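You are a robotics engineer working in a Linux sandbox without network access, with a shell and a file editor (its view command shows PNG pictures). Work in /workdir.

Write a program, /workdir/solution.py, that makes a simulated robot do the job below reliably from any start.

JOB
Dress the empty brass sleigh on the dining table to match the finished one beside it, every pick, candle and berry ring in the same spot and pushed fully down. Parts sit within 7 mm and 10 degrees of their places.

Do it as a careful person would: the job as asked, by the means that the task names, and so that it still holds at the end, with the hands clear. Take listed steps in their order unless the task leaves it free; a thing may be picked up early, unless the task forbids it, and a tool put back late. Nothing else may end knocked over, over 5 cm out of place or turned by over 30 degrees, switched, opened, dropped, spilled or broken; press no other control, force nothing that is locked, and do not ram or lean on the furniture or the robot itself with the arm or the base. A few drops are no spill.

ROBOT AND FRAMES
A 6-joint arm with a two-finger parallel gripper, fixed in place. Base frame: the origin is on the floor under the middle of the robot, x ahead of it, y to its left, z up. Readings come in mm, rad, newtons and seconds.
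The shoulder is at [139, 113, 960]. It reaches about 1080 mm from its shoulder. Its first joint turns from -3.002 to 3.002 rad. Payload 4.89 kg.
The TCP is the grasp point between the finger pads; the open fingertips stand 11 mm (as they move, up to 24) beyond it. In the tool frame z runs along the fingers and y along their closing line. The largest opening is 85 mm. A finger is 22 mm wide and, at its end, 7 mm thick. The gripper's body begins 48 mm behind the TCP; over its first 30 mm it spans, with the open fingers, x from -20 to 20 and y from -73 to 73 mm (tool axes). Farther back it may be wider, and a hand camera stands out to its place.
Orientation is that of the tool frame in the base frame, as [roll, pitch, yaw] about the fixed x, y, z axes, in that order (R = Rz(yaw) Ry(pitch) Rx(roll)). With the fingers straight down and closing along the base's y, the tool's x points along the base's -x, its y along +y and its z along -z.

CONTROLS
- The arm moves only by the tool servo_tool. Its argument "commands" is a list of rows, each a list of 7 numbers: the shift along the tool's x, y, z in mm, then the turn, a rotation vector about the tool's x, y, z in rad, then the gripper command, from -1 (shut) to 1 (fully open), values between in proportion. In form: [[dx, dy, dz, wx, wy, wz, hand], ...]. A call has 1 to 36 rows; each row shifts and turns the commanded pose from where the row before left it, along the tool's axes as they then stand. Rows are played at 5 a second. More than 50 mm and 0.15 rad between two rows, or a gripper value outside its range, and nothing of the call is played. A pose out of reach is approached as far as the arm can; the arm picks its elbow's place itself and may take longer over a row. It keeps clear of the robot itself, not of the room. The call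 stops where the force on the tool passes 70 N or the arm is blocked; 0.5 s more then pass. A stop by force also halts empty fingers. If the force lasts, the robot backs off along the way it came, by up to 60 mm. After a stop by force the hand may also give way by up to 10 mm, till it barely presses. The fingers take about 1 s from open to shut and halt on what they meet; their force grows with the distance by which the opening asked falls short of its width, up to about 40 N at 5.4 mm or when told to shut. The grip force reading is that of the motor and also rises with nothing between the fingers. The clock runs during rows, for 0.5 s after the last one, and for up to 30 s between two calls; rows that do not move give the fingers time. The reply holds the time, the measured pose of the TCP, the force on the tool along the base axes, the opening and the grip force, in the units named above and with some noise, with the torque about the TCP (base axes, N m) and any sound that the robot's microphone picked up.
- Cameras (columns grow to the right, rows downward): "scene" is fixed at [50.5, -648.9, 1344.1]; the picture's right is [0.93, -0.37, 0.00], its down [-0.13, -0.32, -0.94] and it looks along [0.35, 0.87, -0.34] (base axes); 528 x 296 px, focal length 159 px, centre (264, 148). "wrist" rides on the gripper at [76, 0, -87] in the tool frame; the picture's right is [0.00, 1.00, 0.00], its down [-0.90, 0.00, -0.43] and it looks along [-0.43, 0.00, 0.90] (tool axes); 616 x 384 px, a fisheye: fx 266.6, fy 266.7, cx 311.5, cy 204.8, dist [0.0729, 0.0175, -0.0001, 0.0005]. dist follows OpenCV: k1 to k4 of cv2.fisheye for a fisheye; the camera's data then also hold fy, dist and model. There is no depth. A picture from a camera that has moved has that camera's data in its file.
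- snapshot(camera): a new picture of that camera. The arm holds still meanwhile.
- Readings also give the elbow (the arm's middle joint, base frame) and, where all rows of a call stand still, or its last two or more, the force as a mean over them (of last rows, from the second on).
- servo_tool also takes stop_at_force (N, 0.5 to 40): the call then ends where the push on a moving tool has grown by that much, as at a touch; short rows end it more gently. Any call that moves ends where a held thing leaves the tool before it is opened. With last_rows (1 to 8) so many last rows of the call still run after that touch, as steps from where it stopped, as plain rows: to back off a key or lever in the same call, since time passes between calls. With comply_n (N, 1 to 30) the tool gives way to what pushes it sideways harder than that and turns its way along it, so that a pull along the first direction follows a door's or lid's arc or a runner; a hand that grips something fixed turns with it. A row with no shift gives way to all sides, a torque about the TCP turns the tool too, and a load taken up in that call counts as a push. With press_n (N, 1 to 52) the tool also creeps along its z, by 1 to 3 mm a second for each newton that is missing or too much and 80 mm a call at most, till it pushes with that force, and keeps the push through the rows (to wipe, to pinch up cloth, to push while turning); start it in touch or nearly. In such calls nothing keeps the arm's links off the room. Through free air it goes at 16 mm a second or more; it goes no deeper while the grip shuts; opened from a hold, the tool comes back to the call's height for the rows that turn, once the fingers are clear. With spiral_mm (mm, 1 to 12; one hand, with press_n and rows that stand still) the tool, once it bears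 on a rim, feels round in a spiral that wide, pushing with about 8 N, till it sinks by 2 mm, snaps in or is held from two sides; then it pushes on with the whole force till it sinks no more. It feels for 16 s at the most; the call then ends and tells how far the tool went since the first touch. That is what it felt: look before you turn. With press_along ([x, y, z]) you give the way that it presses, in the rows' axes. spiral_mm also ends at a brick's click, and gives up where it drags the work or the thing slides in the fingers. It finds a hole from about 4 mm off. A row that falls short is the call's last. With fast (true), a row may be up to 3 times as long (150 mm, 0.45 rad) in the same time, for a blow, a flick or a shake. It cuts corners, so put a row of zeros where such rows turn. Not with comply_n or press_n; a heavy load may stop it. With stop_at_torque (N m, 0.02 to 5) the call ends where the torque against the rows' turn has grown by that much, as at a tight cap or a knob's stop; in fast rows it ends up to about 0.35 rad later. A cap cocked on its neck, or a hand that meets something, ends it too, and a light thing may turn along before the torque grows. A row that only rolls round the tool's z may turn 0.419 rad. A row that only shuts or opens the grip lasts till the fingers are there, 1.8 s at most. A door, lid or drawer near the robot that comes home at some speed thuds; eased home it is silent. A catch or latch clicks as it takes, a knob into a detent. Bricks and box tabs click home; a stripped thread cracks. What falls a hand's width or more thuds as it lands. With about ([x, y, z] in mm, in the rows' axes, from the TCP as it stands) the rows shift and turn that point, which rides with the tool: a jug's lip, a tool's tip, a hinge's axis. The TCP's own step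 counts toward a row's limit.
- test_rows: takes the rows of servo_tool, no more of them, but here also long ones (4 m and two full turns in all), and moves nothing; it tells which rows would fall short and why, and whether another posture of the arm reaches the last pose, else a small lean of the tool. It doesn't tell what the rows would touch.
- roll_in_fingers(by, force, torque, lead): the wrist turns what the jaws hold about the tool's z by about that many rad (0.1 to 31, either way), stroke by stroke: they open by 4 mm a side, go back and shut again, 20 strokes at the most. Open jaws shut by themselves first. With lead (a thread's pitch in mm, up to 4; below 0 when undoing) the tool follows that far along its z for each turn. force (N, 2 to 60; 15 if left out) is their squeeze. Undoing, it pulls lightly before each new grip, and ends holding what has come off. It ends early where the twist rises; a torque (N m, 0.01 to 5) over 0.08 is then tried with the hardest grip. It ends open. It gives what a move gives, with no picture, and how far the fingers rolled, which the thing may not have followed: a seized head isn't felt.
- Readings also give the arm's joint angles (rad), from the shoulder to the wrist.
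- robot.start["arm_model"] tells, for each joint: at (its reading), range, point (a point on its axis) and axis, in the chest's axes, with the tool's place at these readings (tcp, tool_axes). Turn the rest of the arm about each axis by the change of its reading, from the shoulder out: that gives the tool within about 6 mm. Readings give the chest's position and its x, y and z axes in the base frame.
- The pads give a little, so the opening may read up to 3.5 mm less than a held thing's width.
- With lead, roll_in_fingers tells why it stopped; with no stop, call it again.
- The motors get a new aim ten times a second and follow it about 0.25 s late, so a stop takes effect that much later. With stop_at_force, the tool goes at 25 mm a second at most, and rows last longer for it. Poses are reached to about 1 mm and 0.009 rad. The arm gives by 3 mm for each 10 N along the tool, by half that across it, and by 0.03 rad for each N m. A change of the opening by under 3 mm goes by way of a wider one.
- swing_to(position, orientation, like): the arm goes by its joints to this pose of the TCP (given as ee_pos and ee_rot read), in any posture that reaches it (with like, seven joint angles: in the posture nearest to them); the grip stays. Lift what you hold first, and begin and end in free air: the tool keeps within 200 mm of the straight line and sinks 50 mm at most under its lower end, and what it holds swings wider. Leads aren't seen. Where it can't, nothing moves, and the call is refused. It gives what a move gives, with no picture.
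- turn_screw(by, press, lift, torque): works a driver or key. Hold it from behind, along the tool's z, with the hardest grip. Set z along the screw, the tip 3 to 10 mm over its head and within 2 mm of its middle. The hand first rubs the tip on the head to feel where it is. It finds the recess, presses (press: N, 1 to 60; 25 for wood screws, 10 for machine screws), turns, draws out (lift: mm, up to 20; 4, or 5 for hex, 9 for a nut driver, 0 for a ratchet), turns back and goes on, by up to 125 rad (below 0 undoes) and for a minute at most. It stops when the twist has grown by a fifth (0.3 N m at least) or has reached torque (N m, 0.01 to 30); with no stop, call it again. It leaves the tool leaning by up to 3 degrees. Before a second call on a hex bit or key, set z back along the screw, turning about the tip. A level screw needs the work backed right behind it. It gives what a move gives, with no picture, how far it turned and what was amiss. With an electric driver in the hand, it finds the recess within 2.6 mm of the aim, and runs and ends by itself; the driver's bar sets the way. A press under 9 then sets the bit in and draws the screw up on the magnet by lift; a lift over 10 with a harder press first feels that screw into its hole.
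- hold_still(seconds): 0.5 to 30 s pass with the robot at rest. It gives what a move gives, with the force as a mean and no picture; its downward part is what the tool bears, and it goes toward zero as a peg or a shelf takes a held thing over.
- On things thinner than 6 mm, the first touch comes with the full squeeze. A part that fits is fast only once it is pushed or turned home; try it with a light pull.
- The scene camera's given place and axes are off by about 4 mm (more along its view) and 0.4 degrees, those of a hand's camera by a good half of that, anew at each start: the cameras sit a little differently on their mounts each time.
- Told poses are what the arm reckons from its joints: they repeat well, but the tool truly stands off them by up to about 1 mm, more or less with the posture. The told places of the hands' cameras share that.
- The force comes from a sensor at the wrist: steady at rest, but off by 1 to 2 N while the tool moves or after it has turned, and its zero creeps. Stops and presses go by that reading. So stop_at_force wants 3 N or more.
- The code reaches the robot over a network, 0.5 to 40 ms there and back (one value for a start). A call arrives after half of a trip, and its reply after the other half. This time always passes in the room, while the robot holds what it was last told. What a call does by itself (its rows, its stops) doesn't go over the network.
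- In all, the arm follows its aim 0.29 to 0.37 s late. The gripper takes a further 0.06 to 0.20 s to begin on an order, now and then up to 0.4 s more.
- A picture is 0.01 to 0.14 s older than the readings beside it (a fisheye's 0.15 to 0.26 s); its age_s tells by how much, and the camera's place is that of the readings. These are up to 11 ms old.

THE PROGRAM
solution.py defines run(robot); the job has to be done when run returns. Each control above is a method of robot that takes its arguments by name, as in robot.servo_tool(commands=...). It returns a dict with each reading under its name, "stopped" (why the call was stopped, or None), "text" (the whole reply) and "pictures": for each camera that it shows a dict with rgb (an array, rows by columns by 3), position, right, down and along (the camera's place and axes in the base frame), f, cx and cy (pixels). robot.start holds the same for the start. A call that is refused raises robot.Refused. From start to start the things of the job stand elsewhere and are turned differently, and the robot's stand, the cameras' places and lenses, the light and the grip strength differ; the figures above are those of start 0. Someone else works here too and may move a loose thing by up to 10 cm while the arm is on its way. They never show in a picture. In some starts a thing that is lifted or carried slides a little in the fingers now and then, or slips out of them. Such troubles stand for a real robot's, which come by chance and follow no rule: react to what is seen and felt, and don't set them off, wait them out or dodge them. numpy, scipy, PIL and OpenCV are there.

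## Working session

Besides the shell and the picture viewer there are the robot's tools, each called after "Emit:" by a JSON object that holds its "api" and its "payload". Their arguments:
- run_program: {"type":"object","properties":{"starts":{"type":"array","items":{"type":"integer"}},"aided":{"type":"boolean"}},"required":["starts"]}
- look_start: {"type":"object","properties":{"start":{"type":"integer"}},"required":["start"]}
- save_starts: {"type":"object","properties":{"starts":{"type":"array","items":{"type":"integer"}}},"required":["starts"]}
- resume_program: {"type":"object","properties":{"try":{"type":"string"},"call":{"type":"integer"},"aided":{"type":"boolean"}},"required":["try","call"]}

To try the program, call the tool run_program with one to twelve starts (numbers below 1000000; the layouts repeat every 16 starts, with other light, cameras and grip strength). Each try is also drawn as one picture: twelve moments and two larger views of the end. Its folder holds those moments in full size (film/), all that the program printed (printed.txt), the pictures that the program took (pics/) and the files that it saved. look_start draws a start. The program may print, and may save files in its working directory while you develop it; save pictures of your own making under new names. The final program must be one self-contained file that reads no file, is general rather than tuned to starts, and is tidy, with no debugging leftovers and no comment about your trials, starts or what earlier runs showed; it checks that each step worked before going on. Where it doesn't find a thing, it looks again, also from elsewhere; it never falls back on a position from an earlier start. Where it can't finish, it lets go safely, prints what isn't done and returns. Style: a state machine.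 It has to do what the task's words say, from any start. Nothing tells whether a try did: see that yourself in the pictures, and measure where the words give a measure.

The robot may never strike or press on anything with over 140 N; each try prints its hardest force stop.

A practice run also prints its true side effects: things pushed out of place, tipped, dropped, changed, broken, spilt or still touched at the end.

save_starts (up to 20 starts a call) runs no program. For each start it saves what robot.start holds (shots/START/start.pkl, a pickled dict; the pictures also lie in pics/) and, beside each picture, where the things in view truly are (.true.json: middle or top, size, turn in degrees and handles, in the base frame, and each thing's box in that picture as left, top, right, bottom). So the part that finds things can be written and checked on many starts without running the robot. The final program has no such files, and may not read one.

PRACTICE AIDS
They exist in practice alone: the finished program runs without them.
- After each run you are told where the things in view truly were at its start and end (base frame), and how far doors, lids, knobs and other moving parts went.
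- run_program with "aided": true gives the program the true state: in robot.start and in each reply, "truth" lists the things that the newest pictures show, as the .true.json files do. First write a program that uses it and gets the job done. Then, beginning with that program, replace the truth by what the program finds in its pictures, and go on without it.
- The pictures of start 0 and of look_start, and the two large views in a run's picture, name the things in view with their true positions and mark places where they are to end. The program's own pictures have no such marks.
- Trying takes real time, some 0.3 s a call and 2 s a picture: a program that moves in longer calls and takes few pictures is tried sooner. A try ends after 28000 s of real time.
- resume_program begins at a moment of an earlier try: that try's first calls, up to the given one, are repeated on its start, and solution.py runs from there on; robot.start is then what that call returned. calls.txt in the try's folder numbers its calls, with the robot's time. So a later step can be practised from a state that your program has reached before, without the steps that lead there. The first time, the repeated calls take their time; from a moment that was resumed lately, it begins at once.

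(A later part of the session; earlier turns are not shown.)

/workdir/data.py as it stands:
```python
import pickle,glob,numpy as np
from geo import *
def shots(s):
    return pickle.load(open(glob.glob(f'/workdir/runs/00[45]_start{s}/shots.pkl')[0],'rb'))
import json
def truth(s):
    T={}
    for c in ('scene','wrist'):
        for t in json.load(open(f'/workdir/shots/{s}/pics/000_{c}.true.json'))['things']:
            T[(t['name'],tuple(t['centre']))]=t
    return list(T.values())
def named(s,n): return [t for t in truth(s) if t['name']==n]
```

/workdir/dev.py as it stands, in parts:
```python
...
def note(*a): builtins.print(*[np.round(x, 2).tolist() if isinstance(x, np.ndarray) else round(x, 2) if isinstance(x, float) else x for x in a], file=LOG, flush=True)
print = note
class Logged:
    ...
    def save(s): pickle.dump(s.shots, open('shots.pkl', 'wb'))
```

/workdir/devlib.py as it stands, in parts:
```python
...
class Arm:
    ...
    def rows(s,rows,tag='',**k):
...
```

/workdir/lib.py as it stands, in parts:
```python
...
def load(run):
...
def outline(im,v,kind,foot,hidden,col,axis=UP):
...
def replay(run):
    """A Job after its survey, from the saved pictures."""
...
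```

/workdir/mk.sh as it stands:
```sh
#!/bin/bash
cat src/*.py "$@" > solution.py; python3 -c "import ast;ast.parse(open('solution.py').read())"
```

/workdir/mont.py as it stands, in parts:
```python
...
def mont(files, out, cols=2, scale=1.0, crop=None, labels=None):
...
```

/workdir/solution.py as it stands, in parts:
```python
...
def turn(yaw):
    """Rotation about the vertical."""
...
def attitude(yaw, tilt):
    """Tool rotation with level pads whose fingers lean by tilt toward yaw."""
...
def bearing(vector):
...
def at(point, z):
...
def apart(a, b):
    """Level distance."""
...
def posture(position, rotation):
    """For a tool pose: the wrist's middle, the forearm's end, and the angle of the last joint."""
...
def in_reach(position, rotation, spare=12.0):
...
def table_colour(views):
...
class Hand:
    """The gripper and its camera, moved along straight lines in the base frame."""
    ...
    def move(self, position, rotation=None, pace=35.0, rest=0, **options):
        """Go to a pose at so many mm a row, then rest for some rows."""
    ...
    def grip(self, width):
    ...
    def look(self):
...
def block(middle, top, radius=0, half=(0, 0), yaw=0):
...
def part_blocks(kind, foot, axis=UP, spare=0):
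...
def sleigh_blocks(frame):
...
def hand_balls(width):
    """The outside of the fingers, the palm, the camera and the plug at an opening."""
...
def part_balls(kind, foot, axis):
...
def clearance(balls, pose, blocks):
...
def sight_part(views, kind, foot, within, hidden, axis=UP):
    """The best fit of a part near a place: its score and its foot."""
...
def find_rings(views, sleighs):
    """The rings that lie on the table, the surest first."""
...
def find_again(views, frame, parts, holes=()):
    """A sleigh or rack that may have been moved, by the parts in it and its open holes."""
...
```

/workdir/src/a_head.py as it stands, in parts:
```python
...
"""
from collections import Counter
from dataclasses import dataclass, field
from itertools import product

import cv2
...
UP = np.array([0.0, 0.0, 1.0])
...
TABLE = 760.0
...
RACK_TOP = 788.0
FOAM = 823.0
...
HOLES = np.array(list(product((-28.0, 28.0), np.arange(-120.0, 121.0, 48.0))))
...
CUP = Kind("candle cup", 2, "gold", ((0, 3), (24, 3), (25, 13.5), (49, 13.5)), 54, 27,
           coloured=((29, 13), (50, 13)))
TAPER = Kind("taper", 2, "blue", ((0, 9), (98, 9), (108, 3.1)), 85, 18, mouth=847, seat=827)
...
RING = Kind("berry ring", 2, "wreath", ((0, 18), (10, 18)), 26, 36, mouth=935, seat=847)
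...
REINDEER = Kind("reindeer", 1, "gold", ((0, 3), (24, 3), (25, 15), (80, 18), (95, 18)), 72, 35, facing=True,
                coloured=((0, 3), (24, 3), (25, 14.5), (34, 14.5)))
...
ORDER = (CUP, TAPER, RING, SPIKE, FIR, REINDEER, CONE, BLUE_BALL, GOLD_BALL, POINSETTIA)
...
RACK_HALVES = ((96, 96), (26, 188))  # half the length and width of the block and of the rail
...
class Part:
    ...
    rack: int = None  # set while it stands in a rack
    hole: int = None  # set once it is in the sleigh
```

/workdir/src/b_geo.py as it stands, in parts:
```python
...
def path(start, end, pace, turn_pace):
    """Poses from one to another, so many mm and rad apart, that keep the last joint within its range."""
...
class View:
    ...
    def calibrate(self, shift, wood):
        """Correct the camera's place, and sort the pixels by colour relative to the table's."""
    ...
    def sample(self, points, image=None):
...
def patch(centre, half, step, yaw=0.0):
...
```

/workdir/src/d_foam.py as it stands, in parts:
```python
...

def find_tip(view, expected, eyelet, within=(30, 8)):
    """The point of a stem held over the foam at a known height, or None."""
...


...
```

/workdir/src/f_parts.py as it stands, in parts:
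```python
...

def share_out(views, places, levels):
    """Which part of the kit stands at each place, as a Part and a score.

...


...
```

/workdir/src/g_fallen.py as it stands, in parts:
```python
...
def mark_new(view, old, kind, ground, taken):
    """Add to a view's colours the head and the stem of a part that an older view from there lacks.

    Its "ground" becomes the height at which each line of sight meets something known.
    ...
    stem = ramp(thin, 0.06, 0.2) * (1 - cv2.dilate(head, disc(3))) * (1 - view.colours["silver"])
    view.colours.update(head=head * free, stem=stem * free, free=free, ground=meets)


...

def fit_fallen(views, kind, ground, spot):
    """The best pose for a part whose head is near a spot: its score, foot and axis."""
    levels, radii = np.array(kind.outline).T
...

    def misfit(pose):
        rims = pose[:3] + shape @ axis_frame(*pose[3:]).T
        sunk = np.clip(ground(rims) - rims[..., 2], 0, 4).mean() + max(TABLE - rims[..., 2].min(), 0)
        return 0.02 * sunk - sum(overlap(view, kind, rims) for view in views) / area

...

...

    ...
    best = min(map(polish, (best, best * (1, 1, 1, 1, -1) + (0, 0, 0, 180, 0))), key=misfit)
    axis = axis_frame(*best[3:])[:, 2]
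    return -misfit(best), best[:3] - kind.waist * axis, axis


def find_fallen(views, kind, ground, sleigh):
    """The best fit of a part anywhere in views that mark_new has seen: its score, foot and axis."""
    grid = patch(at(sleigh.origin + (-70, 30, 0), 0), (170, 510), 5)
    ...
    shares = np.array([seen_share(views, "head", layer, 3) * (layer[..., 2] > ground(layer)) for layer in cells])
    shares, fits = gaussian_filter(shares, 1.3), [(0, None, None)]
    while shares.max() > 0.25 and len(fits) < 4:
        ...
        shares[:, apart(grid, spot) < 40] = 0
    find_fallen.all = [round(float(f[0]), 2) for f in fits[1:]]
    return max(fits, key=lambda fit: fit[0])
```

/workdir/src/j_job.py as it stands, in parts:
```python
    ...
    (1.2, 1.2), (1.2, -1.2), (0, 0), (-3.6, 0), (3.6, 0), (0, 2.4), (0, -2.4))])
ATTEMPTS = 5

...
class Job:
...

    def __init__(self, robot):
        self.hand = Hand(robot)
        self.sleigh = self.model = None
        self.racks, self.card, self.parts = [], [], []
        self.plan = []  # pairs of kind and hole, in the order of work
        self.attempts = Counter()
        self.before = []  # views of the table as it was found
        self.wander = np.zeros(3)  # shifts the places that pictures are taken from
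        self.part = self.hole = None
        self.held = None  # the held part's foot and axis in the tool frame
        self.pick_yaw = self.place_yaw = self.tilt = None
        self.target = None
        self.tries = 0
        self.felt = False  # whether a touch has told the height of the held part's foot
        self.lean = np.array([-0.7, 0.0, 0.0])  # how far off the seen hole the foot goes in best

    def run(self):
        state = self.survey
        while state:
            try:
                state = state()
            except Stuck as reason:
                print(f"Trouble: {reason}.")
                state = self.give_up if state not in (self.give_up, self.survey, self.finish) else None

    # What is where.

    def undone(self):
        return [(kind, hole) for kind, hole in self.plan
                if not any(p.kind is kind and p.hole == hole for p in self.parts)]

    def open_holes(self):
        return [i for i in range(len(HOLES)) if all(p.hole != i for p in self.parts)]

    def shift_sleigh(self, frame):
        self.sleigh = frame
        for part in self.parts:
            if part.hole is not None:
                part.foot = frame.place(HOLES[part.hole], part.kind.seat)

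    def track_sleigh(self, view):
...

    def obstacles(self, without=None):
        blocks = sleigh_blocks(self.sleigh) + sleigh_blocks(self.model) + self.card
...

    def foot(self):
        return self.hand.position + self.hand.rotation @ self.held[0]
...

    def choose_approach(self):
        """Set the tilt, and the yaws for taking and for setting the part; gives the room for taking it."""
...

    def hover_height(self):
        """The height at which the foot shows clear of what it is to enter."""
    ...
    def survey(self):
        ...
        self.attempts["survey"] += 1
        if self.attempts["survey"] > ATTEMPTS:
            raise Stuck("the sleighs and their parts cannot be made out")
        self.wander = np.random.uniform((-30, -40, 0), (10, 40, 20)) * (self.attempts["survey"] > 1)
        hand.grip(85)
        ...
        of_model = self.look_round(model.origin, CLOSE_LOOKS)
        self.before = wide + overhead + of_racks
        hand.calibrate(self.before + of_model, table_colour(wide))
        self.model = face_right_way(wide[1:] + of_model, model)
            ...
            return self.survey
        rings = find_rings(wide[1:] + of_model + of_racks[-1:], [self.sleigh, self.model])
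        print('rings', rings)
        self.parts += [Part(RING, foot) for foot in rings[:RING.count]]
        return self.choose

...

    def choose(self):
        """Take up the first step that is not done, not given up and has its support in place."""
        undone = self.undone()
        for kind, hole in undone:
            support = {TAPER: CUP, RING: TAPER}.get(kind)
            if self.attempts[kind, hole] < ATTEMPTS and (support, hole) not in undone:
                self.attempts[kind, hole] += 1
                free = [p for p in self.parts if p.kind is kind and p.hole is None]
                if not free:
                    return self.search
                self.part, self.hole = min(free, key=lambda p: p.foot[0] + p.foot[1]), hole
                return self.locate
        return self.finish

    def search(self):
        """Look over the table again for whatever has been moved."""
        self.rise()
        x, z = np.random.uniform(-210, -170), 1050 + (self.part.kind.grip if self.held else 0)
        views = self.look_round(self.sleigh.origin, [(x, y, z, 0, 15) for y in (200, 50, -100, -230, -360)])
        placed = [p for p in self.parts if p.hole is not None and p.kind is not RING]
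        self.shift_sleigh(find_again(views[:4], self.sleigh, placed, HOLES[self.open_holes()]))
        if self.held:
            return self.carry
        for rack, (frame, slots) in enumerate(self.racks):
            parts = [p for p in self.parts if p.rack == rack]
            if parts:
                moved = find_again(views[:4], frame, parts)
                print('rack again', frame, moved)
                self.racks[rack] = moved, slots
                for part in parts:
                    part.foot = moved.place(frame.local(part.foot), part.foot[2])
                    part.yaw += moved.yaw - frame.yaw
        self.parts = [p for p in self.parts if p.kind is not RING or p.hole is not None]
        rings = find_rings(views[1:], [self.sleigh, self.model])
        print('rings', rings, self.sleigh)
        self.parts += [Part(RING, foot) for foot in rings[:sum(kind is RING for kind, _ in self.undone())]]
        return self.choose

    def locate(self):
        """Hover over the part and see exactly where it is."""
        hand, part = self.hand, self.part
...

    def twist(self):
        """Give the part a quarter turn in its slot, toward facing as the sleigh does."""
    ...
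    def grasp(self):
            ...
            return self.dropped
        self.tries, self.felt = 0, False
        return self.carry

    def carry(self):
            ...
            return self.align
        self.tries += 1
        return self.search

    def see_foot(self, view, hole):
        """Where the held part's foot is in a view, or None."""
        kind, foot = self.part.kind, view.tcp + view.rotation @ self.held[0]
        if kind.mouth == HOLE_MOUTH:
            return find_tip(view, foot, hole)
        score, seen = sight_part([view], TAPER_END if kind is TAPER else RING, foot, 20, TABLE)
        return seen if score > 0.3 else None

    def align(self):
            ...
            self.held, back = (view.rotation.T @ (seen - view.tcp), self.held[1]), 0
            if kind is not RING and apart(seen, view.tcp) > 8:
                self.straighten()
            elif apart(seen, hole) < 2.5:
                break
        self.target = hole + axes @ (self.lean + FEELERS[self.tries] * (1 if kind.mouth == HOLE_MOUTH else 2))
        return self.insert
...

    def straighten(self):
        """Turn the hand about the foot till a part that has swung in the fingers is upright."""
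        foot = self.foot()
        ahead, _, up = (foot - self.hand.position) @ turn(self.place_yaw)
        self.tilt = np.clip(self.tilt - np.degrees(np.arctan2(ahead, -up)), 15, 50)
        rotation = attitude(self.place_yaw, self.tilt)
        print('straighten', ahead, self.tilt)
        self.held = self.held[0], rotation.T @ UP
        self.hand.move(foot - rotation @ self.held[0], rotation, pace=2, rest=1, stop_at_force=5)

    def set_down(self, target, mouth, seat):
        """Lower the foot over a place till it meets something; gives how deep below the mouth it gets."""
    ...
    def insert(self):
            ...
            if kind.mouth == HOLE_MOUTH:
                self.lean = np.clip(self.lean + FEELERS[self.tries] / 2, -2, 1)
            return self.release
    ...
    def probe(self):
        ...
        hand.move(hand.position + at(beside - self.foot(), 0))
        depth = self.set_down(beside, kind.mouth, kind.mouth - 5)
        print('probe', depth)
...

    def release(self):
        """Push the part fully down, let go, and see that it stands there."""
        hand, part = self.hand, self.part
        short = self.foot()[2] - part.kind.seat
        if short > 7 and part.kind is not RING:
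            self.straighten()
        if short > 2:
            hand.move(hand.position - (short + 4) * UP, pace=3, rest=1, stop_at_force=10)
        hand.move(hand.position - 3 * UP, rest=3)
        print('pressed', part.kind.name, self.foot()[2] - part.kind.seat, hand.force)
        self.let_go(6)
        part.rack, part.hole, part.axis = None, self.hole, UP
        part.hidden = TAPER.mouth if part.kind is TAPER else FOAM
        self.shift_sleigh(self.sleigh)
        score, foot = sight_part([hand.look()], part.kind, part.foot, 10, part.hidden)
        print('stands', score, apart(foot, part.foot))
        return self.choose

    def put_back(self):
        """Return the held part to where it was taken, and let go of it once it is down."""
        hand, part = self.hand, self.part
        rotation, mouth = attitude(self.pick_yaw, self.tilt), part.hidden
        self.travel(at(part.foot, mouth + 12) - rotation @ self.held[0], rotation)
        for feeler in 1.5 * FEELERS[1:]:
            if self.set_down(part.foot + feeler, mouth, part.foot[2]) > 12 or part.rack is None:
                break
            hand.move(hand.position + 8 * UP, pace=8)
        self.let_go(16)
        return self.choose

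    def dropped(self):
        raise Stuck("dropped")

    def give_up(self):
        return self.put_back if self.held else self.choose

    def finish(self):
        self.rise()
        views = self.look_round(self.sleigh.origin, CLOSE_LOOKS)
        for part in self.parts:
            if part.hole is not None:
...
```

```bash
cd /workdir && cat > t37.py <<'E'
from lib import *
import sys
ims=[]
for run in ['019_start1','019_start4','019_start18']:
    S,V,cal=load(run); j=replay(run)
    v=V[2].calibrate(*cal); w=V[1].calibrate(*cal)
    P=patch(np.array([760,-450,TABLE]),(260,420),1.3)
    a,b=v.sample(P),w.sample(P); im=np.where((P[...,1]<-430)[...,None],a,b)
    B=j.obstacles(); g=level_gaps(P.reshape(-1,3)[::1],near(B,np.array([700,-450,0.]),450)).min(axis=1).reshape(P.shape[:2])
    im=np.clip(im,0,255).astype(np.uint8)[...,::-1].copy(); im[abs(g)<0.8]=(0,0,255); im[abs(g-50)<0.8]=(0,255,0)
    ims.append(im[::-1,::-1].copy()); print(j.sleigh,j.model,j.racks[1][0],j.racks[0][0])
mont(ims,'v/a.png',2,1.0)
E
python3 t37.py
```

```text
bash:  5808 Killed                     python3 t37.py
```

```bash
cd /workdir && sed -i 's/g=level_gaps(P.reshape(-1,3)\[::1\],near(B,np.array(\[700,-450,0.\]),450)).min(axis=1).reshape(P.shape\[:2\])/g=cv2.resize(np.array([level_gaps(row[::4],B).min(axis=1) for row in P[::4]]),P.shape[1::-1])/' t37.py && python3 t37.py
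```

```text
Frame(origin=array([ 782.94, -335.27,  823.  ]), yaw=np.float64(-1.2498743673277355)) Frame(origin=array([ 789., -744.,    0.]), yaw=np.float64(-1.0)) Frame(origin=array([ 656.17, -376.66,  765.3 ]), yaw=np.float64(-4.8129612674911275)) Frame(origin=array([725.16,  26.93, 765.3 ]), yaw=np.float64(0.2719022054913336))
Frame(origin=array([ 756.93, -255.8 ,  823.  ]), yaw=np.float64(-1.3540712013571445)) Frame(origin=array([ 792., -702.,    0.]), yaw=np.float64(5.0)) Frame(origin=array([ 652.09, -267.25,  765.3 ]), yaw=np.float64(0.6071365988577206)) Frame(origin=array([718.12,  65.3 , 765.3 ]), yaw=np.float64(-7.479786384387175))
Frame(origin=array([ 915.64, -194.67,  823.  ]), yaw=np.float64(7.448159926073223)) Frame(origin=array([ 912., -638.,    0.]), yaw=np.float64(0.0)) Frame(origin=array([ 774.56, -183.79,  765.3 ]), yaw=np.float64(-4.936482761908422)) Frame(origin=array([846.37, 139.36, 765.3 ]), yaw=np.float64(13.089189393811335))
```

View /workdir/v/a.png

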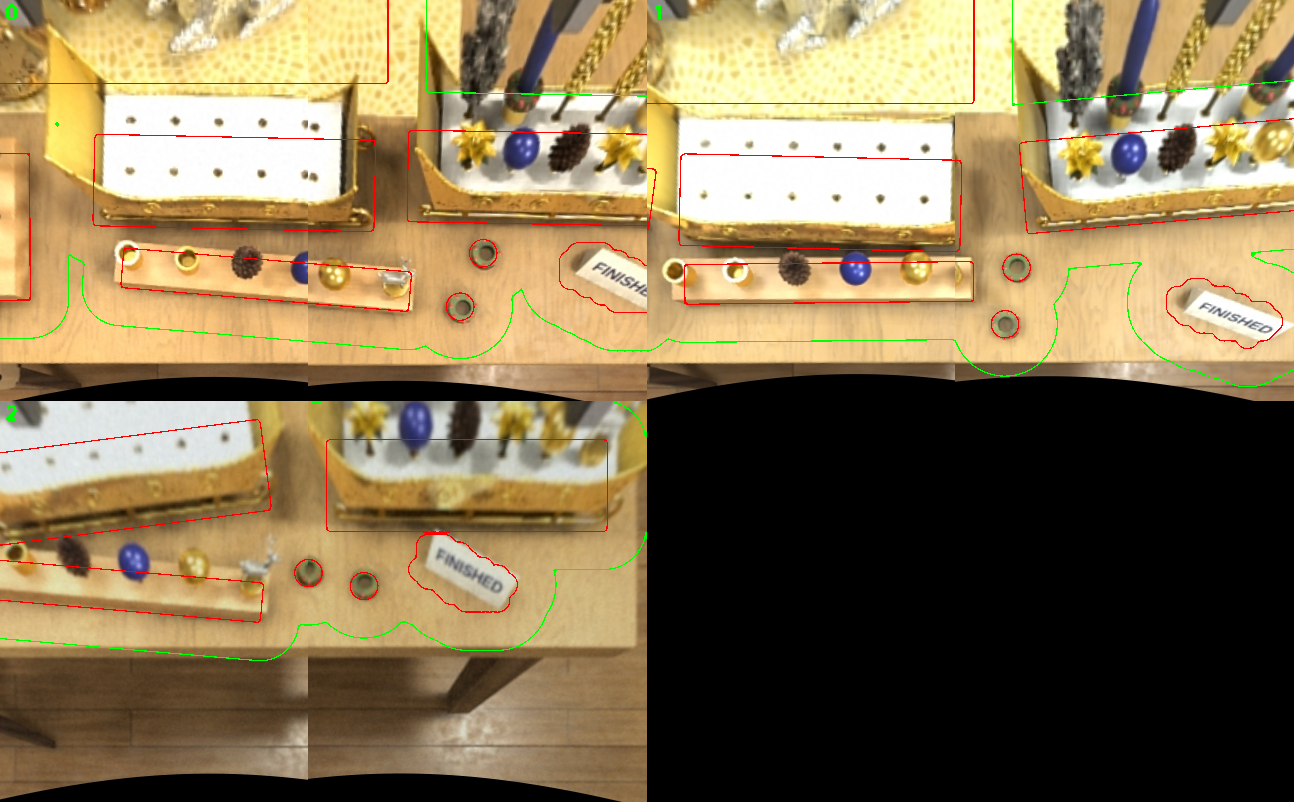

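```bash
cd /workdir && rm -rf src_v4 && cp -r src src_v4 && python3 - <<'E'
import re
def sub(f,a,b,n=1):
    s=open(f).read(); assert s.count(a)>=1,(f,a); assert n==0 or s.count(a)==n,(f,a,s.count(a)); open(f,'w').write(s.replace(a,b))
sub('src/a_head.py','from collections import Counter\n','from collections import Counter\nfrom contextlib import suppress\nfrom copy import copy\n')
sub('src/a_head.py','''    hole: int = None  # set once it is in the sleigh
''','''    hole: int = None  # set once it is in the sleigh
    fallen: bool = False
    misses: int = 0  # how often it was not where it should be

    @property
    def head(self):
        return self.foot + self.kind.waist * self.axis
''')
g='src/g_fallen.py'
sub(g,'''    """Add to a view's colours the head and the stem of a part that an older view from there lacks.
''','''    """The view, with the head and the stem of a part that an older view from there lacks as its colours.
''')
sub(g,'''    view.colours.update(head=head * free, stem=stem * free, free=free, ground=meets)
''','''    marked = copy(view)
    marked.colours = {"head": head * free, "stem": stem * free, "free": free, "ground": meets}
    return marked
''')
sub(g,'''    """The best pose for a part whose head is near a spot: its score, foot and axis."""''','''    """The best fit of a part whose head is near a spot: its score and the Part."""''')
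sub(g,'''    def misfit(pose):
        rims = pose[:3] + shape @ axis_frame(*pose[3:]).T
''','''    def rims_at(pose):
        return pose[:3] + shape @ axis_frame(*pose[3:]).T

    def misfit(pose):
        rims = rims_at(pose)
''')
sub(g,'''    axis = axis_frame(*best[3:])[:, 2]
    return -misfit(best), best[:3] - kind.waist * axis, axis
''','''    score = -misfit(best)
    if kind is RING:
        # A ring shows its tilt badly, but one that is this low lies flat.
        flat = best[2] - np.median(ground(rims_at(best))) < 10
        best[4] = 90 if flat else best[4]
    gap = np.min(rims_at(best)[..., 2] - ground(rims_at(best)))
    best[2] -= gap if abs(gap) < 7 else 0
    axis = axis_frame(*best[3:])[:, 2]
    axis *= -1 if kind is RING and axis[2] < 0 else 1
    return score, Part(kind, best[:3] - kind.waist * axis, axis=axis, fallen=True)
''')
sub(g,'''    """The best fit of a part anywhere in views that mark_new has seen: its score, foot and axis."""''','''    """The part of a kind that lies anywhere in views from mark_new, or None."""''')
sub(g,'[(0, None, None)]','[(0.18, None)]')
sub(g,'''    find_fallen.all = [round(float(f[0]), 2) for f in fits[1:]]
    return max(fits, key=lambda fit: fit[0])
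''','''    return max(fits, key=lambda fit: fit[0])[1]
''')
sub('src/d_foam.py','within=(30, 8)','within=(30, 11)')
E
cat > src/h_grasp.py <<'E'
# ---------------------------------------------------------------- handling a fallen part

# Points of a pad that may come to bear on the part, in the tool frame, the firmest hold first.
CONTACTS = np.array([(0, 0, 8), (0, 0, 14), (0, 0, 19), (-8, 0, 20), (8, 0, 20)])
RUN_UP = 40.0  # the last of the way to a part, which the hand goes along its fingers


@dataclass
class Grasp:
    pose: tuple
    contact: np.ndarray
    tilt: float  # between the fingers and the part's axis
    final: bool  # whether the part can go into the sleigh in this hold


def arm_room(balls, pose, blocks):
    """The clearance of hand and wrist, where the arm can take a pose and keeps off the chairs to its left."""
    position, rotation = pose
    if rotation[2, 2] > -0.46 or not (in_reach(*pose) and in_reach(position + 100 * UP, rotation)):
        return -np.inf
    joints = np.array(posture(*pose)[:2])
    if joints[0, 1] > max(0, position[1] - 20) and joints[0, 0] < position[0] - 70:
        return -np.inf
    return clearance(np.vstack([balls, np.c_[(joints - position) @ rotation, (55, 60)]]), pose, blocks)


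def grasps(part, blocks, whim):
    """The ways in which there is room to take a part as it lies, the best first, or shuffled by whim."""
    kind, balls = part.kind, hand_balls(part.kind.width + 14)
    upright = axis_frame(bearing(part.axis), np.degrees(np.arcsin(part.axis[2])))
    top = min(kind.grip - 10, kind.outline[-1][0] - 5)
    # Only a pick or candle that lies flat on the table is seen well enough to go straight in.
    plain = kind is not RING and max(part.foot[2], part.head[2] - kind.width / 2) < TABLE + 12
    tilts = (5, 15, 30, 45, 60, 75, 90) if kind is RING else (35, 45, 60, 75, 90, 105, 120, 135)
    ranked = []
    for tilt, flip in product(tilts, (0, 180)):
        options = []
        for spin, level, (rank, contact) in product(range(0, 360, 15), {top, kind.waist}, enumerate(CONTACTS)):
            rotation = upright @ turn(spin) @ attitude(0, tilt) @ turn(flip)
            position = part.foot + level * part.axis - rotation @ contact
            if all((room := arm_room(balls, (position - back * rotation[:, 2], rotation), blocks)) > 0.5
                   for back in (RUN_UP, 0)):
                final = plain and tilt <= 45 and not flip and level == top
                merit = min(room, 4) + 4 * final - 0.2 * rank - 3 * abs(rotation[2, 1]) - 2 * rotation[2, 2]
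                options.append((merit + whim * np.random.rand(), Grasp((position, rotation), contact, tilt, final)))
        ranked += sorted(options, key=lambda option: option[0])[-1:]
    return [grasp for _, grasp in sorted(ranked, key=lambda option: -option[0])]


def resting_pose(kind, held, spots, blocks, edge):
    """The pose at which the hand lays what it holds on the table with the most room, or None.

    A ring is laid flat, anything else on its side and with its head toward the robot if it can be.
    """
    across = np.cross((0, 1, 0), held[1])
    across /= np.linalg.norm(across)
    own = np.array([across, np.cross(held[1], across), held[1]])
    hand, body = hand_balls(kind.width + 14), part_balls(kind, *held)
    best, choice = -np.inf, None
    for pitch, heading, spin in product((90, 72, 55) if kind is RING else (10,), range(0, 360, 30), (0, 180)):
        rotation = axis_frame(heading, pitch) @ turn(spin) @ own
        centres = body[:, :3] @ rotation.T
        bottom = np.min(centres[:, 2] - body[:, 3] * np.cos(np.radians(pitch)))
        fall = max(bottom - np.min(hand[:, :3] @ rotation[2]), 0)
        flaw = fall / 3 + ((90 - pitch) / 4 if kind is RING else abs(heading - 180) / 30)
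        for spot in spots if fall < 15 else ():
            pose = spot - at(centres.mean(axis=0), bottom - fall), rotation
            room, around = arm_room(hand, pose, blocks), clearance(body, pose, np.vstack([blocks, edge]))
            merit = min(room, 8) + min(around, 36) / 3 - flaw
            if room > 2 and around > 5 and merit > best:
                best, choice = merit, pose
    return choice


E
python3 - <<'E'
def sub(a,b,n=1,f='/workdir/src/j_job.py'):
    s=open(f).read(); assert s.count(a)==n,(a,s.count(a)); open(f,'w').write(s.replace(a,b))
def between(a,b,new,f='/workdir/src/j_job.py'):
    s=open(f).read(); i=s.index(a); j=s.index(b,i) if b else len(s); open(f,'w').write(s[:i]+new+s[j:])
import re
f='/workdir/src/j_job.py'; s=open(f).read(); s=re.sub(r"\n *print\('[^\n]*","",s); open(f,'w').write(s)
sub('ATTEMPTS = 5','ATTEMPTS = 8')
between('    def __init__(self, robot):','    def open_holes',"""    def __init__(self, robot):
        self.hand = Hand(robot)
        self.sleigh = self.model = None
        self.racks, self.card, self.parts = [], [], []
        self.plan = []  # pairs of kind and hole, in the order of work
        self.attempts = Counter()
        self.before, self.stock = [], []  # views of the table, and its parts, as they were found
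        self.wander = np.zeros(3)  # shifts the places that pictures are taken from
        self.part = self.hole = None
        self.held = None  # the held part's foot and axis in the tool frame
        self.pivot = None  # the point of that axis that lies between the pads
        self.source = None  # the pose at which it was taken
        self.pick_yaw = self.place_yaw = self.tilt = None
        self.target = None
        self.tries = 0
        self.felt = False  # whether a touch has told the height of the held part's foot
        self.lean = np.array([-0.7, 0.0, 0.0])  # how far off the seen hole the foot goes in best

    def run(self):
        state = self.survey
        while state:
            try:
                state = state()
            except (Stuck, self.hand.robot.Refused) as reason:
                print(f"Trouble: {reason}.")
                if state in (self.survey, self.lay_down, self.inspect):
                    break
                state = self.lay_down if self.held else self.choose
        for kind, hole in self.undone():
            print(f"Not done: the {kind.name} in hole {hole + 1}.")
        if not self.undone():
            print("The sleigh is dressed." if self.stock else "Not done: all of the job.")

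    # What is where.

    def undone(self):
        return [(kind, hole) for kind, hole in self.plan
                if not any(p.kind is kind and p.hole == hole for p in self.parts)]

    def lost(self, kind):
        return kind.count - sum(p.kind is kind for p in self.parts)

    def seated(self, kind, hole):
        return Part(kind, self.sleigh.place(HOLES[hole], kind.seat), TAPER.mouth if kind is TAPER else FOAM, hole=hole)

    def pattern(self):
        return [Part(kind, self.model.place(HOLES[hole], kind.seat)) for kind, hole in self.plan]

""")
between('    def obstacles(self','    def foot(self)',"""    def follow_sleigh(self, views):
        placed = [p for p in self.parts if p.hole is not None and p.kind is not RING]
        self.shift_sleigh(find_again(views, self.sleigh, placed, HOLES[self.open_holes()]))

    def follow_racks(self, views):
        for rack, (frame, slots) in enumerate(self.racks):
            parts = [p for p in self.parts if p.rack == rack]
            moved = find_again(views, frame, parts) if len(parts) > 2 else frame
            self.racks[rack] = moved, slots
            for part in parts:
                part.foot = moved.place(frame.local(part.foot), part.foot[2])
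                part.yaw += moved.yaw - frame.yaw

    def find_lost(self, views, kind):
        \"\"\"Add a part that has fallen to the known ones, if it shows. It may have fallen into its place.\"\"\"
        ground, known = height_map(np.array(self.fixtures())), self.stock + self.parts + self.pattern()
        marked = [mark_new(view, old, kind, ground, known) for view, old in zip(views, self.before)]
        if part := find_fallen(marked, kind, ground, self.sleigh):
            places = [self.seated(*step) for step in self.undone() if step[0] is kind]
            home = [p for p in places if np.linalg.norm(p.head - part.head) < 10 and (part.axis[2] > 0.9 or kind is RING)]
            self.parts.append(home[0] if home else part)

    def fixtures(self):
        racks = [block(frame.origin, RACK_TOP, half=half, yaw=frame.yaw)
                 for (frame, _), half in zip(self.racks, RACK_HALVES)]
        return sleigh_blocks(self.sleigh) + sleigh_blocks(self.model) + racks

    def obstacles(self, without=None):
        # The table's own ornaments stand beyond the sleighs.
        blocks = self.fixtures() + self.card + [block(self.sleigh.origin + (330, 200, 0), 1150, half=(200, 400))]
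        for part in self.pattern():
            blocks += part_blocks(part.kind, part.foot, spare=4)
        for part in self.parts:
            if part is not without:
                blocks += part_blocks(part.kind, part.foot, part.axis)
        return np.array(blocks)

""")
between('    def choose_approach','    def hover_height',"""    def whim(self):
        \"\"\"How much chance may sway a choice, so that a step that fails is tried in another way.\"\"\"
        return 0.7 * (self.attempts[self.part.kind, self.hole] - 1)

    def yaws(self, middle):
        \"\"\"The yaws at which the hand may work, and what speaks against each.\"\"\"
        swings = np.arange(-70.0, 71.0, 5.0) if self.part.kind is not REINDEER else np.zeros(1)
        return middle + swings, abs(swings) / 30 + self.whim() * np.random.rand(len(swings))

    def placings(self, tilt):
        \"\"\"The yaws for setting the part, and the merit of each.\"\"\"
        kind = self.part.kind
        yaws, flaws = self.yaws((self.sleigh.yaw + 90) % 180 - 90)
        return yaws, self.room(self.seated(kind, self.hole).foot, kind.mouth - kind.seat + 25, kind.width + 6, yaws, tilt) - flaws

    def choose_approach(self):
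        \"\"\"Set the tilt, and the yaws for taking and for setting the part; gives the room for taking it.\"\"\"
        part, kind = self.part, self.part.kind
        way = part.foot - self.seated(kind, self.hole).foot
        pick, flaws = self.yaws((part.yaw + 45) % 90 - 45 if kind.facing else bearing(way + (600, 0, 0)))
        best, choice = -np.inf, None
        for tilt in (30, 35, 40, 45):
            room = self.room(part.foot, kind.hover - kind.grip + 5, kind.width + 16, pick, tilt)
            take, (place, put) = room - flaws, self.placings(tilt)
            if kind.facing:
                take = put = (take + put) / 2
            merit = take.max() + put.max() - tilt / 5
            if merit > best:
                best, choice = merit, (tilt, pick[take.argmax()], place[put.argmax()], room[take.argmax()])
        if choice is None:
            raise Stuck(f"the {kind.name} or its place is out of reach")
        self.tilt, self.pick_yaw, self.place_yaw, room = choice
        return room

    def resting_pose(self, held):
        \"\"\"Where a part so held can be laid down beyond the rail's end, or None.\"\"\"
        rail = self.racks[1][0]
        middle = at(rail.origin, TABLE) + (20, -330, 0)
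        edge = block(middle - (165, 0, 0), 1000, half=(100, 400))
        spots = patch(middle, (30, 120), 15)[:, ::2].reshape(-1, 3)
        return resting_pose(self.part.kind, held, spots, near(self.obstacles(self.part), middle, 350), edge)

    def held_at(self, pose):
        return (self.part.foot - pose[0]) @ pose[1], self.part.axis @ pose[1]

    def close(self, pivot):
        \"\"\"Shut the fingers on the part; True if it is held.\"\"\"
        self.hand.grip(0)
        self.source, self.pivot, self.tries, self.felt = self.hand.pose, pivot, 0, False
        return self.holding()

    def take(self, check=False):
        \"\"\"Go down round the standing part from above it and close on it; True if it is held.\"\"\"
        hand, part = self.hand, self.part
        tcp = part.foot + part.kind.grip * UP
        hand.move(at(tcp, hand.position[2]))
        there = hand.move(tcp, pace=5, rest=1, stop_at_force=6)
        if there and check:
            score, foot = sight_part([hand.look()], part.kind, part.foot, 8, part.hidden)
            there = score > 0.2 and abs((foot - part.foot) @ hand.rotation[:, 1]) < 6
        if there and self.close(np.zeros(3)) and (not check or abs(hand.opening - part.kind.width) < 9):
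            self.held = self.held_at((at(part.foot, hand.position[2]), hand.rotation))
            return True
        self.let_go(16)
        return False

    def let_go(self, spare):
        \"\"\"Open by so much more than the part is wide, and rise clear of it.\"\"\"
        hand = self.hand
        hand.grip(self.part.kind.width + spare)
        self.held = None
        hand.move(hand.position + 30 * UP, pace=8, rest=1)

""")
sub('''> ATTEMPTS:
            raise Stuck("the sleighs''','''> 5:
            raise Stuck("the sleighs''')
sub('''        self.before = wide + overhead + of_racks
        hand.calibrate(self.before + of_model, table_colour(wide))''','''        self.before = wide + overhead + of_racks + of_model
        hand.calibrate(self.before, table_colour(wide))''')
sub('''        rings = find_rings(wide[1:] + of_model + of_racks[-1:], [self.sleigh, self.model])
        self.parts += [Part(RING, foot) for foot in rings[:RING.count]]
        return self.choose
''','''        self.add_rings(self.before)
        self.stock = [copy(part) for part in self.parts]
        return self.choose

    def add_rings(self, views):
        rings = find_rings(views[1:3] + views[-4:], [self.sleigh, self.model])
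        self.parts += [Part(RING, foot) for foot in rings[:self.lost(RING)]]
''')
between('    def choose(self)','    def twist',"""    def choose(self):
        \"\"\"Take up the first step that is not done, not given up and has its support in place.\"\"\"
        undone = self.undone()
        for kind, hole in undone:
            support = {TAPER: CUP, RING: TAPER}.get(kind)
            if self.attempts[kind, hole] < ATTEMPTS and (support, hole) not in undone:
                free = [p for p in self.parts if p.kind is kind and p.hole is None]
                self.attempts[kind, hole] += 1 if free else 3
                if not free:
                    return self.search
                # A fallen part may lie in the way, so it comes first, till it has proved hard to get.
                hard = self.attempts[kind] > 3
                self.part, self.hole = min(free, key=lambda p: (p.fallen == hard, p.foot[0] + p.foot[1])), hole
                return self.retrieve if self.part.fallen else self.locate
        return self.inspect

    def search(self):
        \"\"\"Look over the whole table again for whatever has been moved or has fallen.\"\"\"
        self.rise()
        views = [self.look_from(view.tcp, view.rotation) for view in self.before]
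        self.follow_sleigh(views[3:7])
        self.follow_racks(views[:2] + views[8:12])
        self.parts = [p for p in self.parts if p.hole is not None or p.rack is not None and p.misses < 2]
        self.add_rings(views)
        for kind in filter(self.lost, ORDER):
            self.find_lost(views, kind)
        return self.choose

    def locate(self):
        \"\"\"Hover over the standing part and see exactly where it is.\"\"\"
        hand, part = self.hand, self.part
        for _ in range(3):
            if self.choose_approach() < 1 and part.kind is RING:
                return self.retrieve
            if not self.travel(part.foot + part.kind.hover * UP, attitude(self.pick_yaw, self.tilt)):
                break
            hand.grip(part.kind.width + 16)
            score, foot = sight_part([hand.look()], part.kind, part.foot, 12, part.hidden)
            if score < 0.2:
                part.misses += 1
                break
            moved, part.foot = apart(foot, part.foot), foot
            if moved < 8:
                return self.twist if abs(self.lacking_turn()) > 60 else self.grasp
        return self.search

    def retrieve(self):
        \"\"\"Take a part that has fallen or is hemmed in, in whatever way there is room for.\"\"\"
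        hand, part = self.hand, self.part
        self.attempts[part.kind] += 1
        table = block(self.racks[1][0].origin + (380, 0, 0), TABLE - 2.5, half=(500, 1000))
        ways = grasps(part, np.vstack([near(self.obstacles(part), part.head, 330), table]), self.whim() / 2)
        grasp = next((way for way in ways if way.final or self.resting_pose(self.held_at(way.pose))), None)
        if grasp is None:
            raise Stuck(f"there is no room to take the {part.kind.name}")
        position, rotation = grasp.pose
        self.rise()
        hand.grip(part.kind.width + 14)
        if self.travel(position - RUN_UP * rotation[:, 2], rotation):
            hand.move(position, pace=4, rest=1, stop_at_force=5)
        if not (np.linalg.norm(hand.position - position) < 6 and self.close(grasp.contact)):
            self.let_go(14)
            return self.search
        self.held = self.held_at(hand.pose)
        if not hand.move(hand.position + 40 * UP, pace=5, stop_at_force=10) or not self.holding():
            return self.dropped
        if not grasp.final:
            return self.lay_down
        yaws, merits = self.placings(grasp.tilt)
        self.tilt, self.place_yaw = grasp.tilt, yaws[merits.argmax()]
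        return self.carry

    def lay_down(self):
        \"\"\"Lay the held part on the open table, or else where it was taken, to take it anew from there.\"\"\"
        hand = self.hand
        position, rotation = self.resting_pose(self.held) or self.source
        with suppress(Stuck):
            self.travel(position + 30 * UP, rotation, cruise=min(hand.position[2] + 150, 1010))
        hand.move(at(hand.position, position[2] - 2), pace=4, stop_at_force=4)
        self.let_go(14)
        self.part.rack = None
        return self.search

""")
sub('''        self.tries, self.felt = 0, False
        return self.carry
''','''        return self.carry
''')
sub('''        self.tries += 1
        return self.search

    def see_foot''','''        self.tries += 1
        return self.follow

    def follow(self):
        """The sleigh's holes are not where they were: find it again, part in hand."""
        self.rise()
        self.follow_sleigh(self.look_round(np.zeros(3), WIDE_LOOKS))
        return self.carry

    def see_foot''')
sub('''            if kind is not RING and apart(seen, view.tcp) > 8:
                self.straighten()
            elif apart(seen, hole) < 2.5:
                break
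''','''            if kind is not RING and apart(seen, view.tcp + view.rotation @ self.pivot) > 8:
                self.straighten()
            elif apart(seen, hole) < 2.5:
                break
        if seen is None and self.part.fallen:
            raise Stuck(f"the foot of the {kind.name} does not show")
''')
between('    def straighten','    def set_down',"""    def straighten(self):
        \"\"\"Turn the hand about the foot till a part that has swung in the fingers is upright.\"\"\"
        foot, shaft = self.foot(), self.held[0] - self.pivot
        ahead, _, up = attitude(0, self.tilt) @ shaft
        self.tilt = np.clip(self.tilt - np.degrees(np.arctan2(ahead, -up)), 15, 55)
        sideways = Rotation.from_euler("x", -np.arcsin(shaft[1] / np.linalg.norm(shaft))).as_matrix()
        rotation = turn(self.place_yaw) @ sideways @ attitude(0, self.tilt)
        self.held = self.held[0], rotation.T @ UP
        self.hand.move(foot - rotation @ self.held[0], rotation, pace=2, rest=1, stop_at_force=5)

""")
sub('np.clip(self.lean + FEELERS[self.tries] / 2, -2, 1)','np.clip(self.lean + 0.7 * FEELERS[self.tries], -2.3, 1.2)')
sub('depth = self.set_down(beside, kind.mouth, kind.mouth - 5)','self.set_down(beside, kind.mouth, kind.mouth - 5)')
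between('    def release',None,"""    def release(self):
        \"\"\"Push the part fully down and let go of it.\"\"\"
        hand, kind = self.hand, self.part.kind
        short = self.foot()[2] - kind.seat
        if short > 7 and kind is not RING:
            self.straighten()
        if short > 2:
            hand.move(hand.position - (short + 4) * UP, pace=3, rest=1, stop_at_force=10)
        hand.move(hand.position - 3 * UP, rest=3)
        self.let_go(6)
        return self.verify

    def verify(self):
        \"\"\"See that the part stands in its place.\"\"\"
        seated = self.seated(self.part.kind, self.hole)
        score, foot = sight_part([self.hand.look()], seated.kind, seated.foot, 10, seated.hidden)
        self.parts.remove(self.part)
        if score < 0.22 or apart(foot, seated.foot) > 9.5:
            return self.search
        self.parts.append(seated)
        return self.choose

    def dropped(self):
        \"\"\"The part has slipped out. It may have fallen into its place, or back to where it stood.\"\"\"
        over_place = apart(self.foot(), self.sleigh.place(HOLES[self.hole], 0)) < 6
        print(f"The {self.part.kind.name} has slipped out.")
        self.let_go(6)
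        self.part.misses += 1
        if over_place and self.foot_height < 60:
            return self.verify
        return self.choose if self.part.rack is not None else self.search

    def inspect(self):
        \"\"\"Look the sleigh over and draw back. What is missing gets one more round of tries.\"\"\"
        def shows(part):
            score, _ = sight_part(views, part.kind, part.foot, 10, part.hidden)
            return part.kind is CUP or score > (0.07 if part.kind is RING else 0.2)

        self.rise()
        views = self.look_round(self.sleigh.origin, CLOSE_LOOKS)
        self.rise()
        self.parts = [part for part in self.parts if part.hole is None or shows(part)]
        self.attempts["inspect"] += 1
        if not self.undone() or self.attempts["inspect"] > 1:
            return None
        for step in self.plan:
            self.attempts[step] = min(self.attempts[step], ATTEMPTS // 2)
        return self.search


def run(robot):
    Job(robot).run()
""")
sub('''        over_place = apart(self.foot(), self.sleigh.place(HOLES[self.hole], 0)) < 6
''','''        over_place = np.linalg.norm(self.foot() - self.sleigh.place(HOLES[self.hole], self.part.kind.mouth)) < 35
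''')
sub('if over_place and self.foot_height < 60:','if over_place:')
E
./mk.sh && python3 -m pyflakes solution.py; awk 'length>120{print FILENAME": "FNR": "length}' src/*.py
```

```text
src/e_plan.py: 41: 123
src/j_job.py: 109: 122
src/j_job.py: 193: 130
python3.13: No module named pyflakes
```

```bash
cd /workdir && for r in 013_start15 013_start25 017_start25; do echo == $r; grep -n -B9 "DROPPED" runs/$r/log.txt | grep -v "pic\|track" | sed -e 's/ T \[[^]]*\]//' | cut -c1-150; done; python3 - <<'E'
import pickle
for r in ['013_start15','013_start25','017_start25']:
    S=pickle.load(open(f'/workdir/runs/{r}/shots.pkl','rb'))
    seen={}
    for d in S[-4:]:
        for t in d['truth'] or []:
            if t.get('tilt',0)>8: seen[t['name']]=(t['centre'],t['tilt'])
    print(r,seen)
E
```

```text
== 013_start15
284-  # 209 grip<locate t 327.4 [861.3, -21.9, 952.7] [3.136, 0.527, -2.615] F [0.3, -0.2, 0.1] w 46.4 0.1  ['mean force: [0.06, -0.09, 0.12]']
286-sight fir 0.71 [861.2, -21.15, 765.3] [862.7, -20.15, 765.3]
287-  # 211 take<grasp t 328.3 [863.0, -19.8, 952.9] [3.136, 0.527, -2.615] F [0.0, -0.3, -0.5] w 46.4 0.0  
288-  # 212 take<grasp t 331.1 [862.4, -19.7, 905.4] [3.136, 0.527, -2.615] F [0.3, 0.8, 0.8] w 46.4 0.0  
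290-  # 214 grip<take t 333.0 [862.3, -19.7, 904.8] [3.136, 0.527, -2.615] F [-0.1, 0.8, 0.2] w 28.2 33.7  ['mean force: [0.1, 0.71, 0.26]']
291-  # 215 grasp t 334.6 [862.3, -19.5, 937.4] [3.136, 0.527, -2.615] F [0.2, 0.5, 0.5] w 22.7 0.8  
292-  # 216 travel<carry t 335.7 [862.3, -20.0, 966.8] [3.138, 0.53, -2.612] F [-0.4, 0.2, 1.9] w 0.0 27.1 stopped in row 3: the held thing left the t
293:DROPPED fir
== 013_start25
276-  # 205 grip<locate t 344.3 [815.1, -31.2, 953.3] [-3.14, 0.529, -2.506] F [-0.2, -0.1, 0.4] w 46.4 0.1  ['mean force: [-0.17, 0.05, 0.34]']
278-sight fir 0.63 [815.05, -30.95, 765.3] [815.55, -29.95, 765.3]
279-  # 207 take<grasp t 345.3 [815.6, -30.0, 953.2] [-3.14, 0.529, -2.506] F [-0.5, 0.2, 0.1] w 46.4 0.0  
280-  # 208 take<grasp t 348.2 [815.4, -30.1, 905.7] [-3.14, 0.529, -2.506] F [0.4, 0.4, 0.4] w 46.4 0.1  
282-  # 210 grip<take t 350.2 [815.4, -30.2, 905.8] [-3.138, 0.529, -2.505] F [0.9, 0.2, 0.4] w 29.2 30.7  ['mean force: [0.66, -0.02, 0.11]']
283-  # 211 grasp t 351.9 [815.5, -30.1, 937.5] [-3.14, 0.529, -2.506] F [0.3, 0.3, -0.7] w 29.2 30.5  
284-  # 212 travel<carry t 353.6 [815.5, -29.9, 1056.8] [-3.14, 0.529, -2.506] F [-0.2, 0.4, -0.8] w 0.0 19.3 stopped in row 5: the held thing left th
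285:DROPPED fir
== 017_start25
34-sight candle cup 0.89 [667.15, -178.45, 765.3] [667.65, -175.45, 765.3]
35-  # 29 take<grasp t 46.1 [667.4, -175.6, 864.7] [3.14, 0.525, -2.29] F [-0.1, -0.4, -0.9] w 43.7 0.0  
36-  # 30 take<grasp t 49.0 [667.4, -175.4, 819.7] [3.14, 0.525, -2.29] F [0.4, -0.1, 0.7] w 43.7 0.0  
38-  # 32 grip<take t 51.0 [667.4, -175.4, 819.8] [3.14, 0.525, -2.29] F [0.4, 0.2, 0.8] w 26.9 30.9  ['mean force: [0.43, -0.08, 0.66]']
39-  # 33 grasp t 52.7 [667.1, -175.3, 851.4] [3.14, 0.525, -2.29] F [0.8, -0.1, -0.6] w 26.9 29.9  
40-  # 34 travel<carry t 53.8 [667.2, -175.2, 897.1] [3.14, 0.525, -2.29] F [1.2, -0.2, 0.0] w 26.9 30.5  
41-  # 35 travel<carry t 56.5 [829.8, -410.0, 898.1] [3.138, 0.515, -3.045] F [-0.1, 0.9, -1.1] w 0.0 23.8 stopped in row 9: the held thing left the t
42:DROPPED candle cup
013_start15 {'snowy fir pick': ([772.0, -61.0, 780.0], 90)}
013_start25 {'snowy fir pick': ([862.0, -144.0, 780.0], 90)}
017_start25 {'candle cup': ([764.0, -356.0, 836.0], 93)}
```

```bash
cd /workdir && cat > x3.py <<'E'
def _wrap(name, fmt):
    f = globals()[name]
    def g(*a, **k):
        r = f(*a, **k); who = sys._getframe(1).f_code.co_name
        m = fmt(who, a, r)
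        if m: note(name, who, *m)
        return r
    globals()[name] = g
_wrap('sight_part', lambda w, a, r: w in ('locate', 'verify', 'shows', 'take', 'see_foot') and (a[1].name, r[0], r[1], 'off', apart(r[1], a[2])))
_wrap('find_tip', lambda w, a, r: ('exp', a[1], 'hole', a[2], 'seen', r))
_wrap('fit_fallen', lambda w, a, r: (a[1].name, float(r[0]), 'head', r[1].head, 'axis', r[1].axis))
_wrap('grasps', lambda w, a, r: (len(r), [(g.tilt, g.final) for g in r[:6]], *((r[0].pose[0], r[0].pose[1][:, 2], r[0].pose[1][:, 1], r[0].contact) if r else ())))
_wrap('resting_pose', lambda w, a, r: (None,) if r is None else (r[0], r[1][:, 2], 'axis', r[1] @ a[1][1]))
_wrap('find_rings', lambda w, a, r: (np.array(r),))
_wrap('share_out', lambda w, a, r: ([(p.kind.name, round(s, 2)) for p, s in r],))
class Dev(Job):
    RARE = ('search', 'retrieve', 'lay_down', 'probe', 'straighten', 'dropped', 'follow')
def _state(name):
    def g(s, *a):
        note('STATE', name, s.part and s.part.kind.name, s.hole, 'tries', s.tries, *(('tilt', s.tilt, 'lean', s.lean, 'held', s.held[0]) if s.held and name in ('insert', 'carry', 'release') else ()))
        if name in Dev.RARE: s.events.append(name[:4] + (':' + s.part.kind.name[-5:] if name in ('dropped', 'retrieve') else ''))
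        if name == 'insert' and s.tries: s.misses += 1
        if name == 'retrieve' and s.hand.robot.truth:
            T = {t['name'] + str(np.round(t['centre'], -1)): t for d in s.hand.robot.shots[-15:] for t in d['truth'] if np.linalg.norm(t['centre'] - s.part.head) < 60 and t.get('tilt', 0) > 5}
            note('TRUE', [(t['name'], t['centre'], t['tilt']) for t in T.values()], 'fit', s.part.foot + s.part.axis * s.part.kind.outline[-1][0] / 2, np.degrees(np.arccos(s.part.axis[2])))
        return getattr(Job, name)(s, *a)
    setattr(Dev, name, g)
for _n in 'survey search locate retrieve lay_down twist grasp carry follow align straighten insert probe release verify dropped inspect'.split(): _state(_n)
def run(robot):
    r=Logged(robot); j=Dev(r); j.events=[]; j.misses=0; j.setup() if hasattr(j,'setup') else 0
    try: j.run(); builtins.print('done',[(k.name,h) for k,h in j.undone()],' '.join(j.events),'misses',j.misses,'t',r.last['t'])
    except Exception as e:
        import traceback; note(traceback.format_exc()); builtins.print('FAILED',repr(e),j.part and j.part.kind.name,len(j.undone()),j.events)
    r.save()
E
cat > x7.py <<'E'
# let go of some parts somewhere on their way
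RNG=np.random.default_rng()
def _setup(s):
    s.todo=list(RNG.choice(['berry spike','fir','reindeer','cone','blue ball','gold ball','poinsettia','berry ring','taper','candle cup'],NDROP,replace=False)); note('TODO',s.todo)
NDROP=4
_carry=Dev.carry
def _drop(s):
    h=s.hand; k=s.part.kind
    if k.name not in s.todo or (k.count==2 and sum(q is k for q,_ in s.undone())==2 and RNG.random()<.5): return _carry(s)
    s.todo.remove(k.name)
    rotation = attitude(s.place_yaw, s.tilt)
    end = s.sleigh.place(HOLES[s.hole], s.hover_height() + 14) - rotation @ s.held[0], rotation
    balls=np.vstack([hand_balls(h.opening), part_balls(k,*s.held)])
    poses=[h.pose]+route(balls,h.pose,end,s.obstacles(s.part))
    fine=[p for a,b in zip(poses,poses[1:]) for p in path(a,b,30,.12)[1:]]
    n=RNG.integers(0,len(fine)-1); rows=[]; now=h.pose
    for i,p in enumerate(fine[:n+1]):
        rows.append([*(now[1].T@(p[0]-now[0])),*Rotation.from_matrix(now[1].T@p[1]).as_rotvec(),-1 if i<n else (k.width+8)/42.5-1]); now=p
    h.reply=h.robot.servo_tool(commands=[[float(x) for x in r] for r in rows]); h.grip(k.width+8)
    note('INJECT',k.name,h.position,n,len(fine)); h.move(h.position+60*UP); h.grip(0)
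    return _carry(s)
Dev.setup=_setup; Dev.carry=_drop
E
./mk.sh dev.py x3.py x7.py
```

```text
(no output)
```

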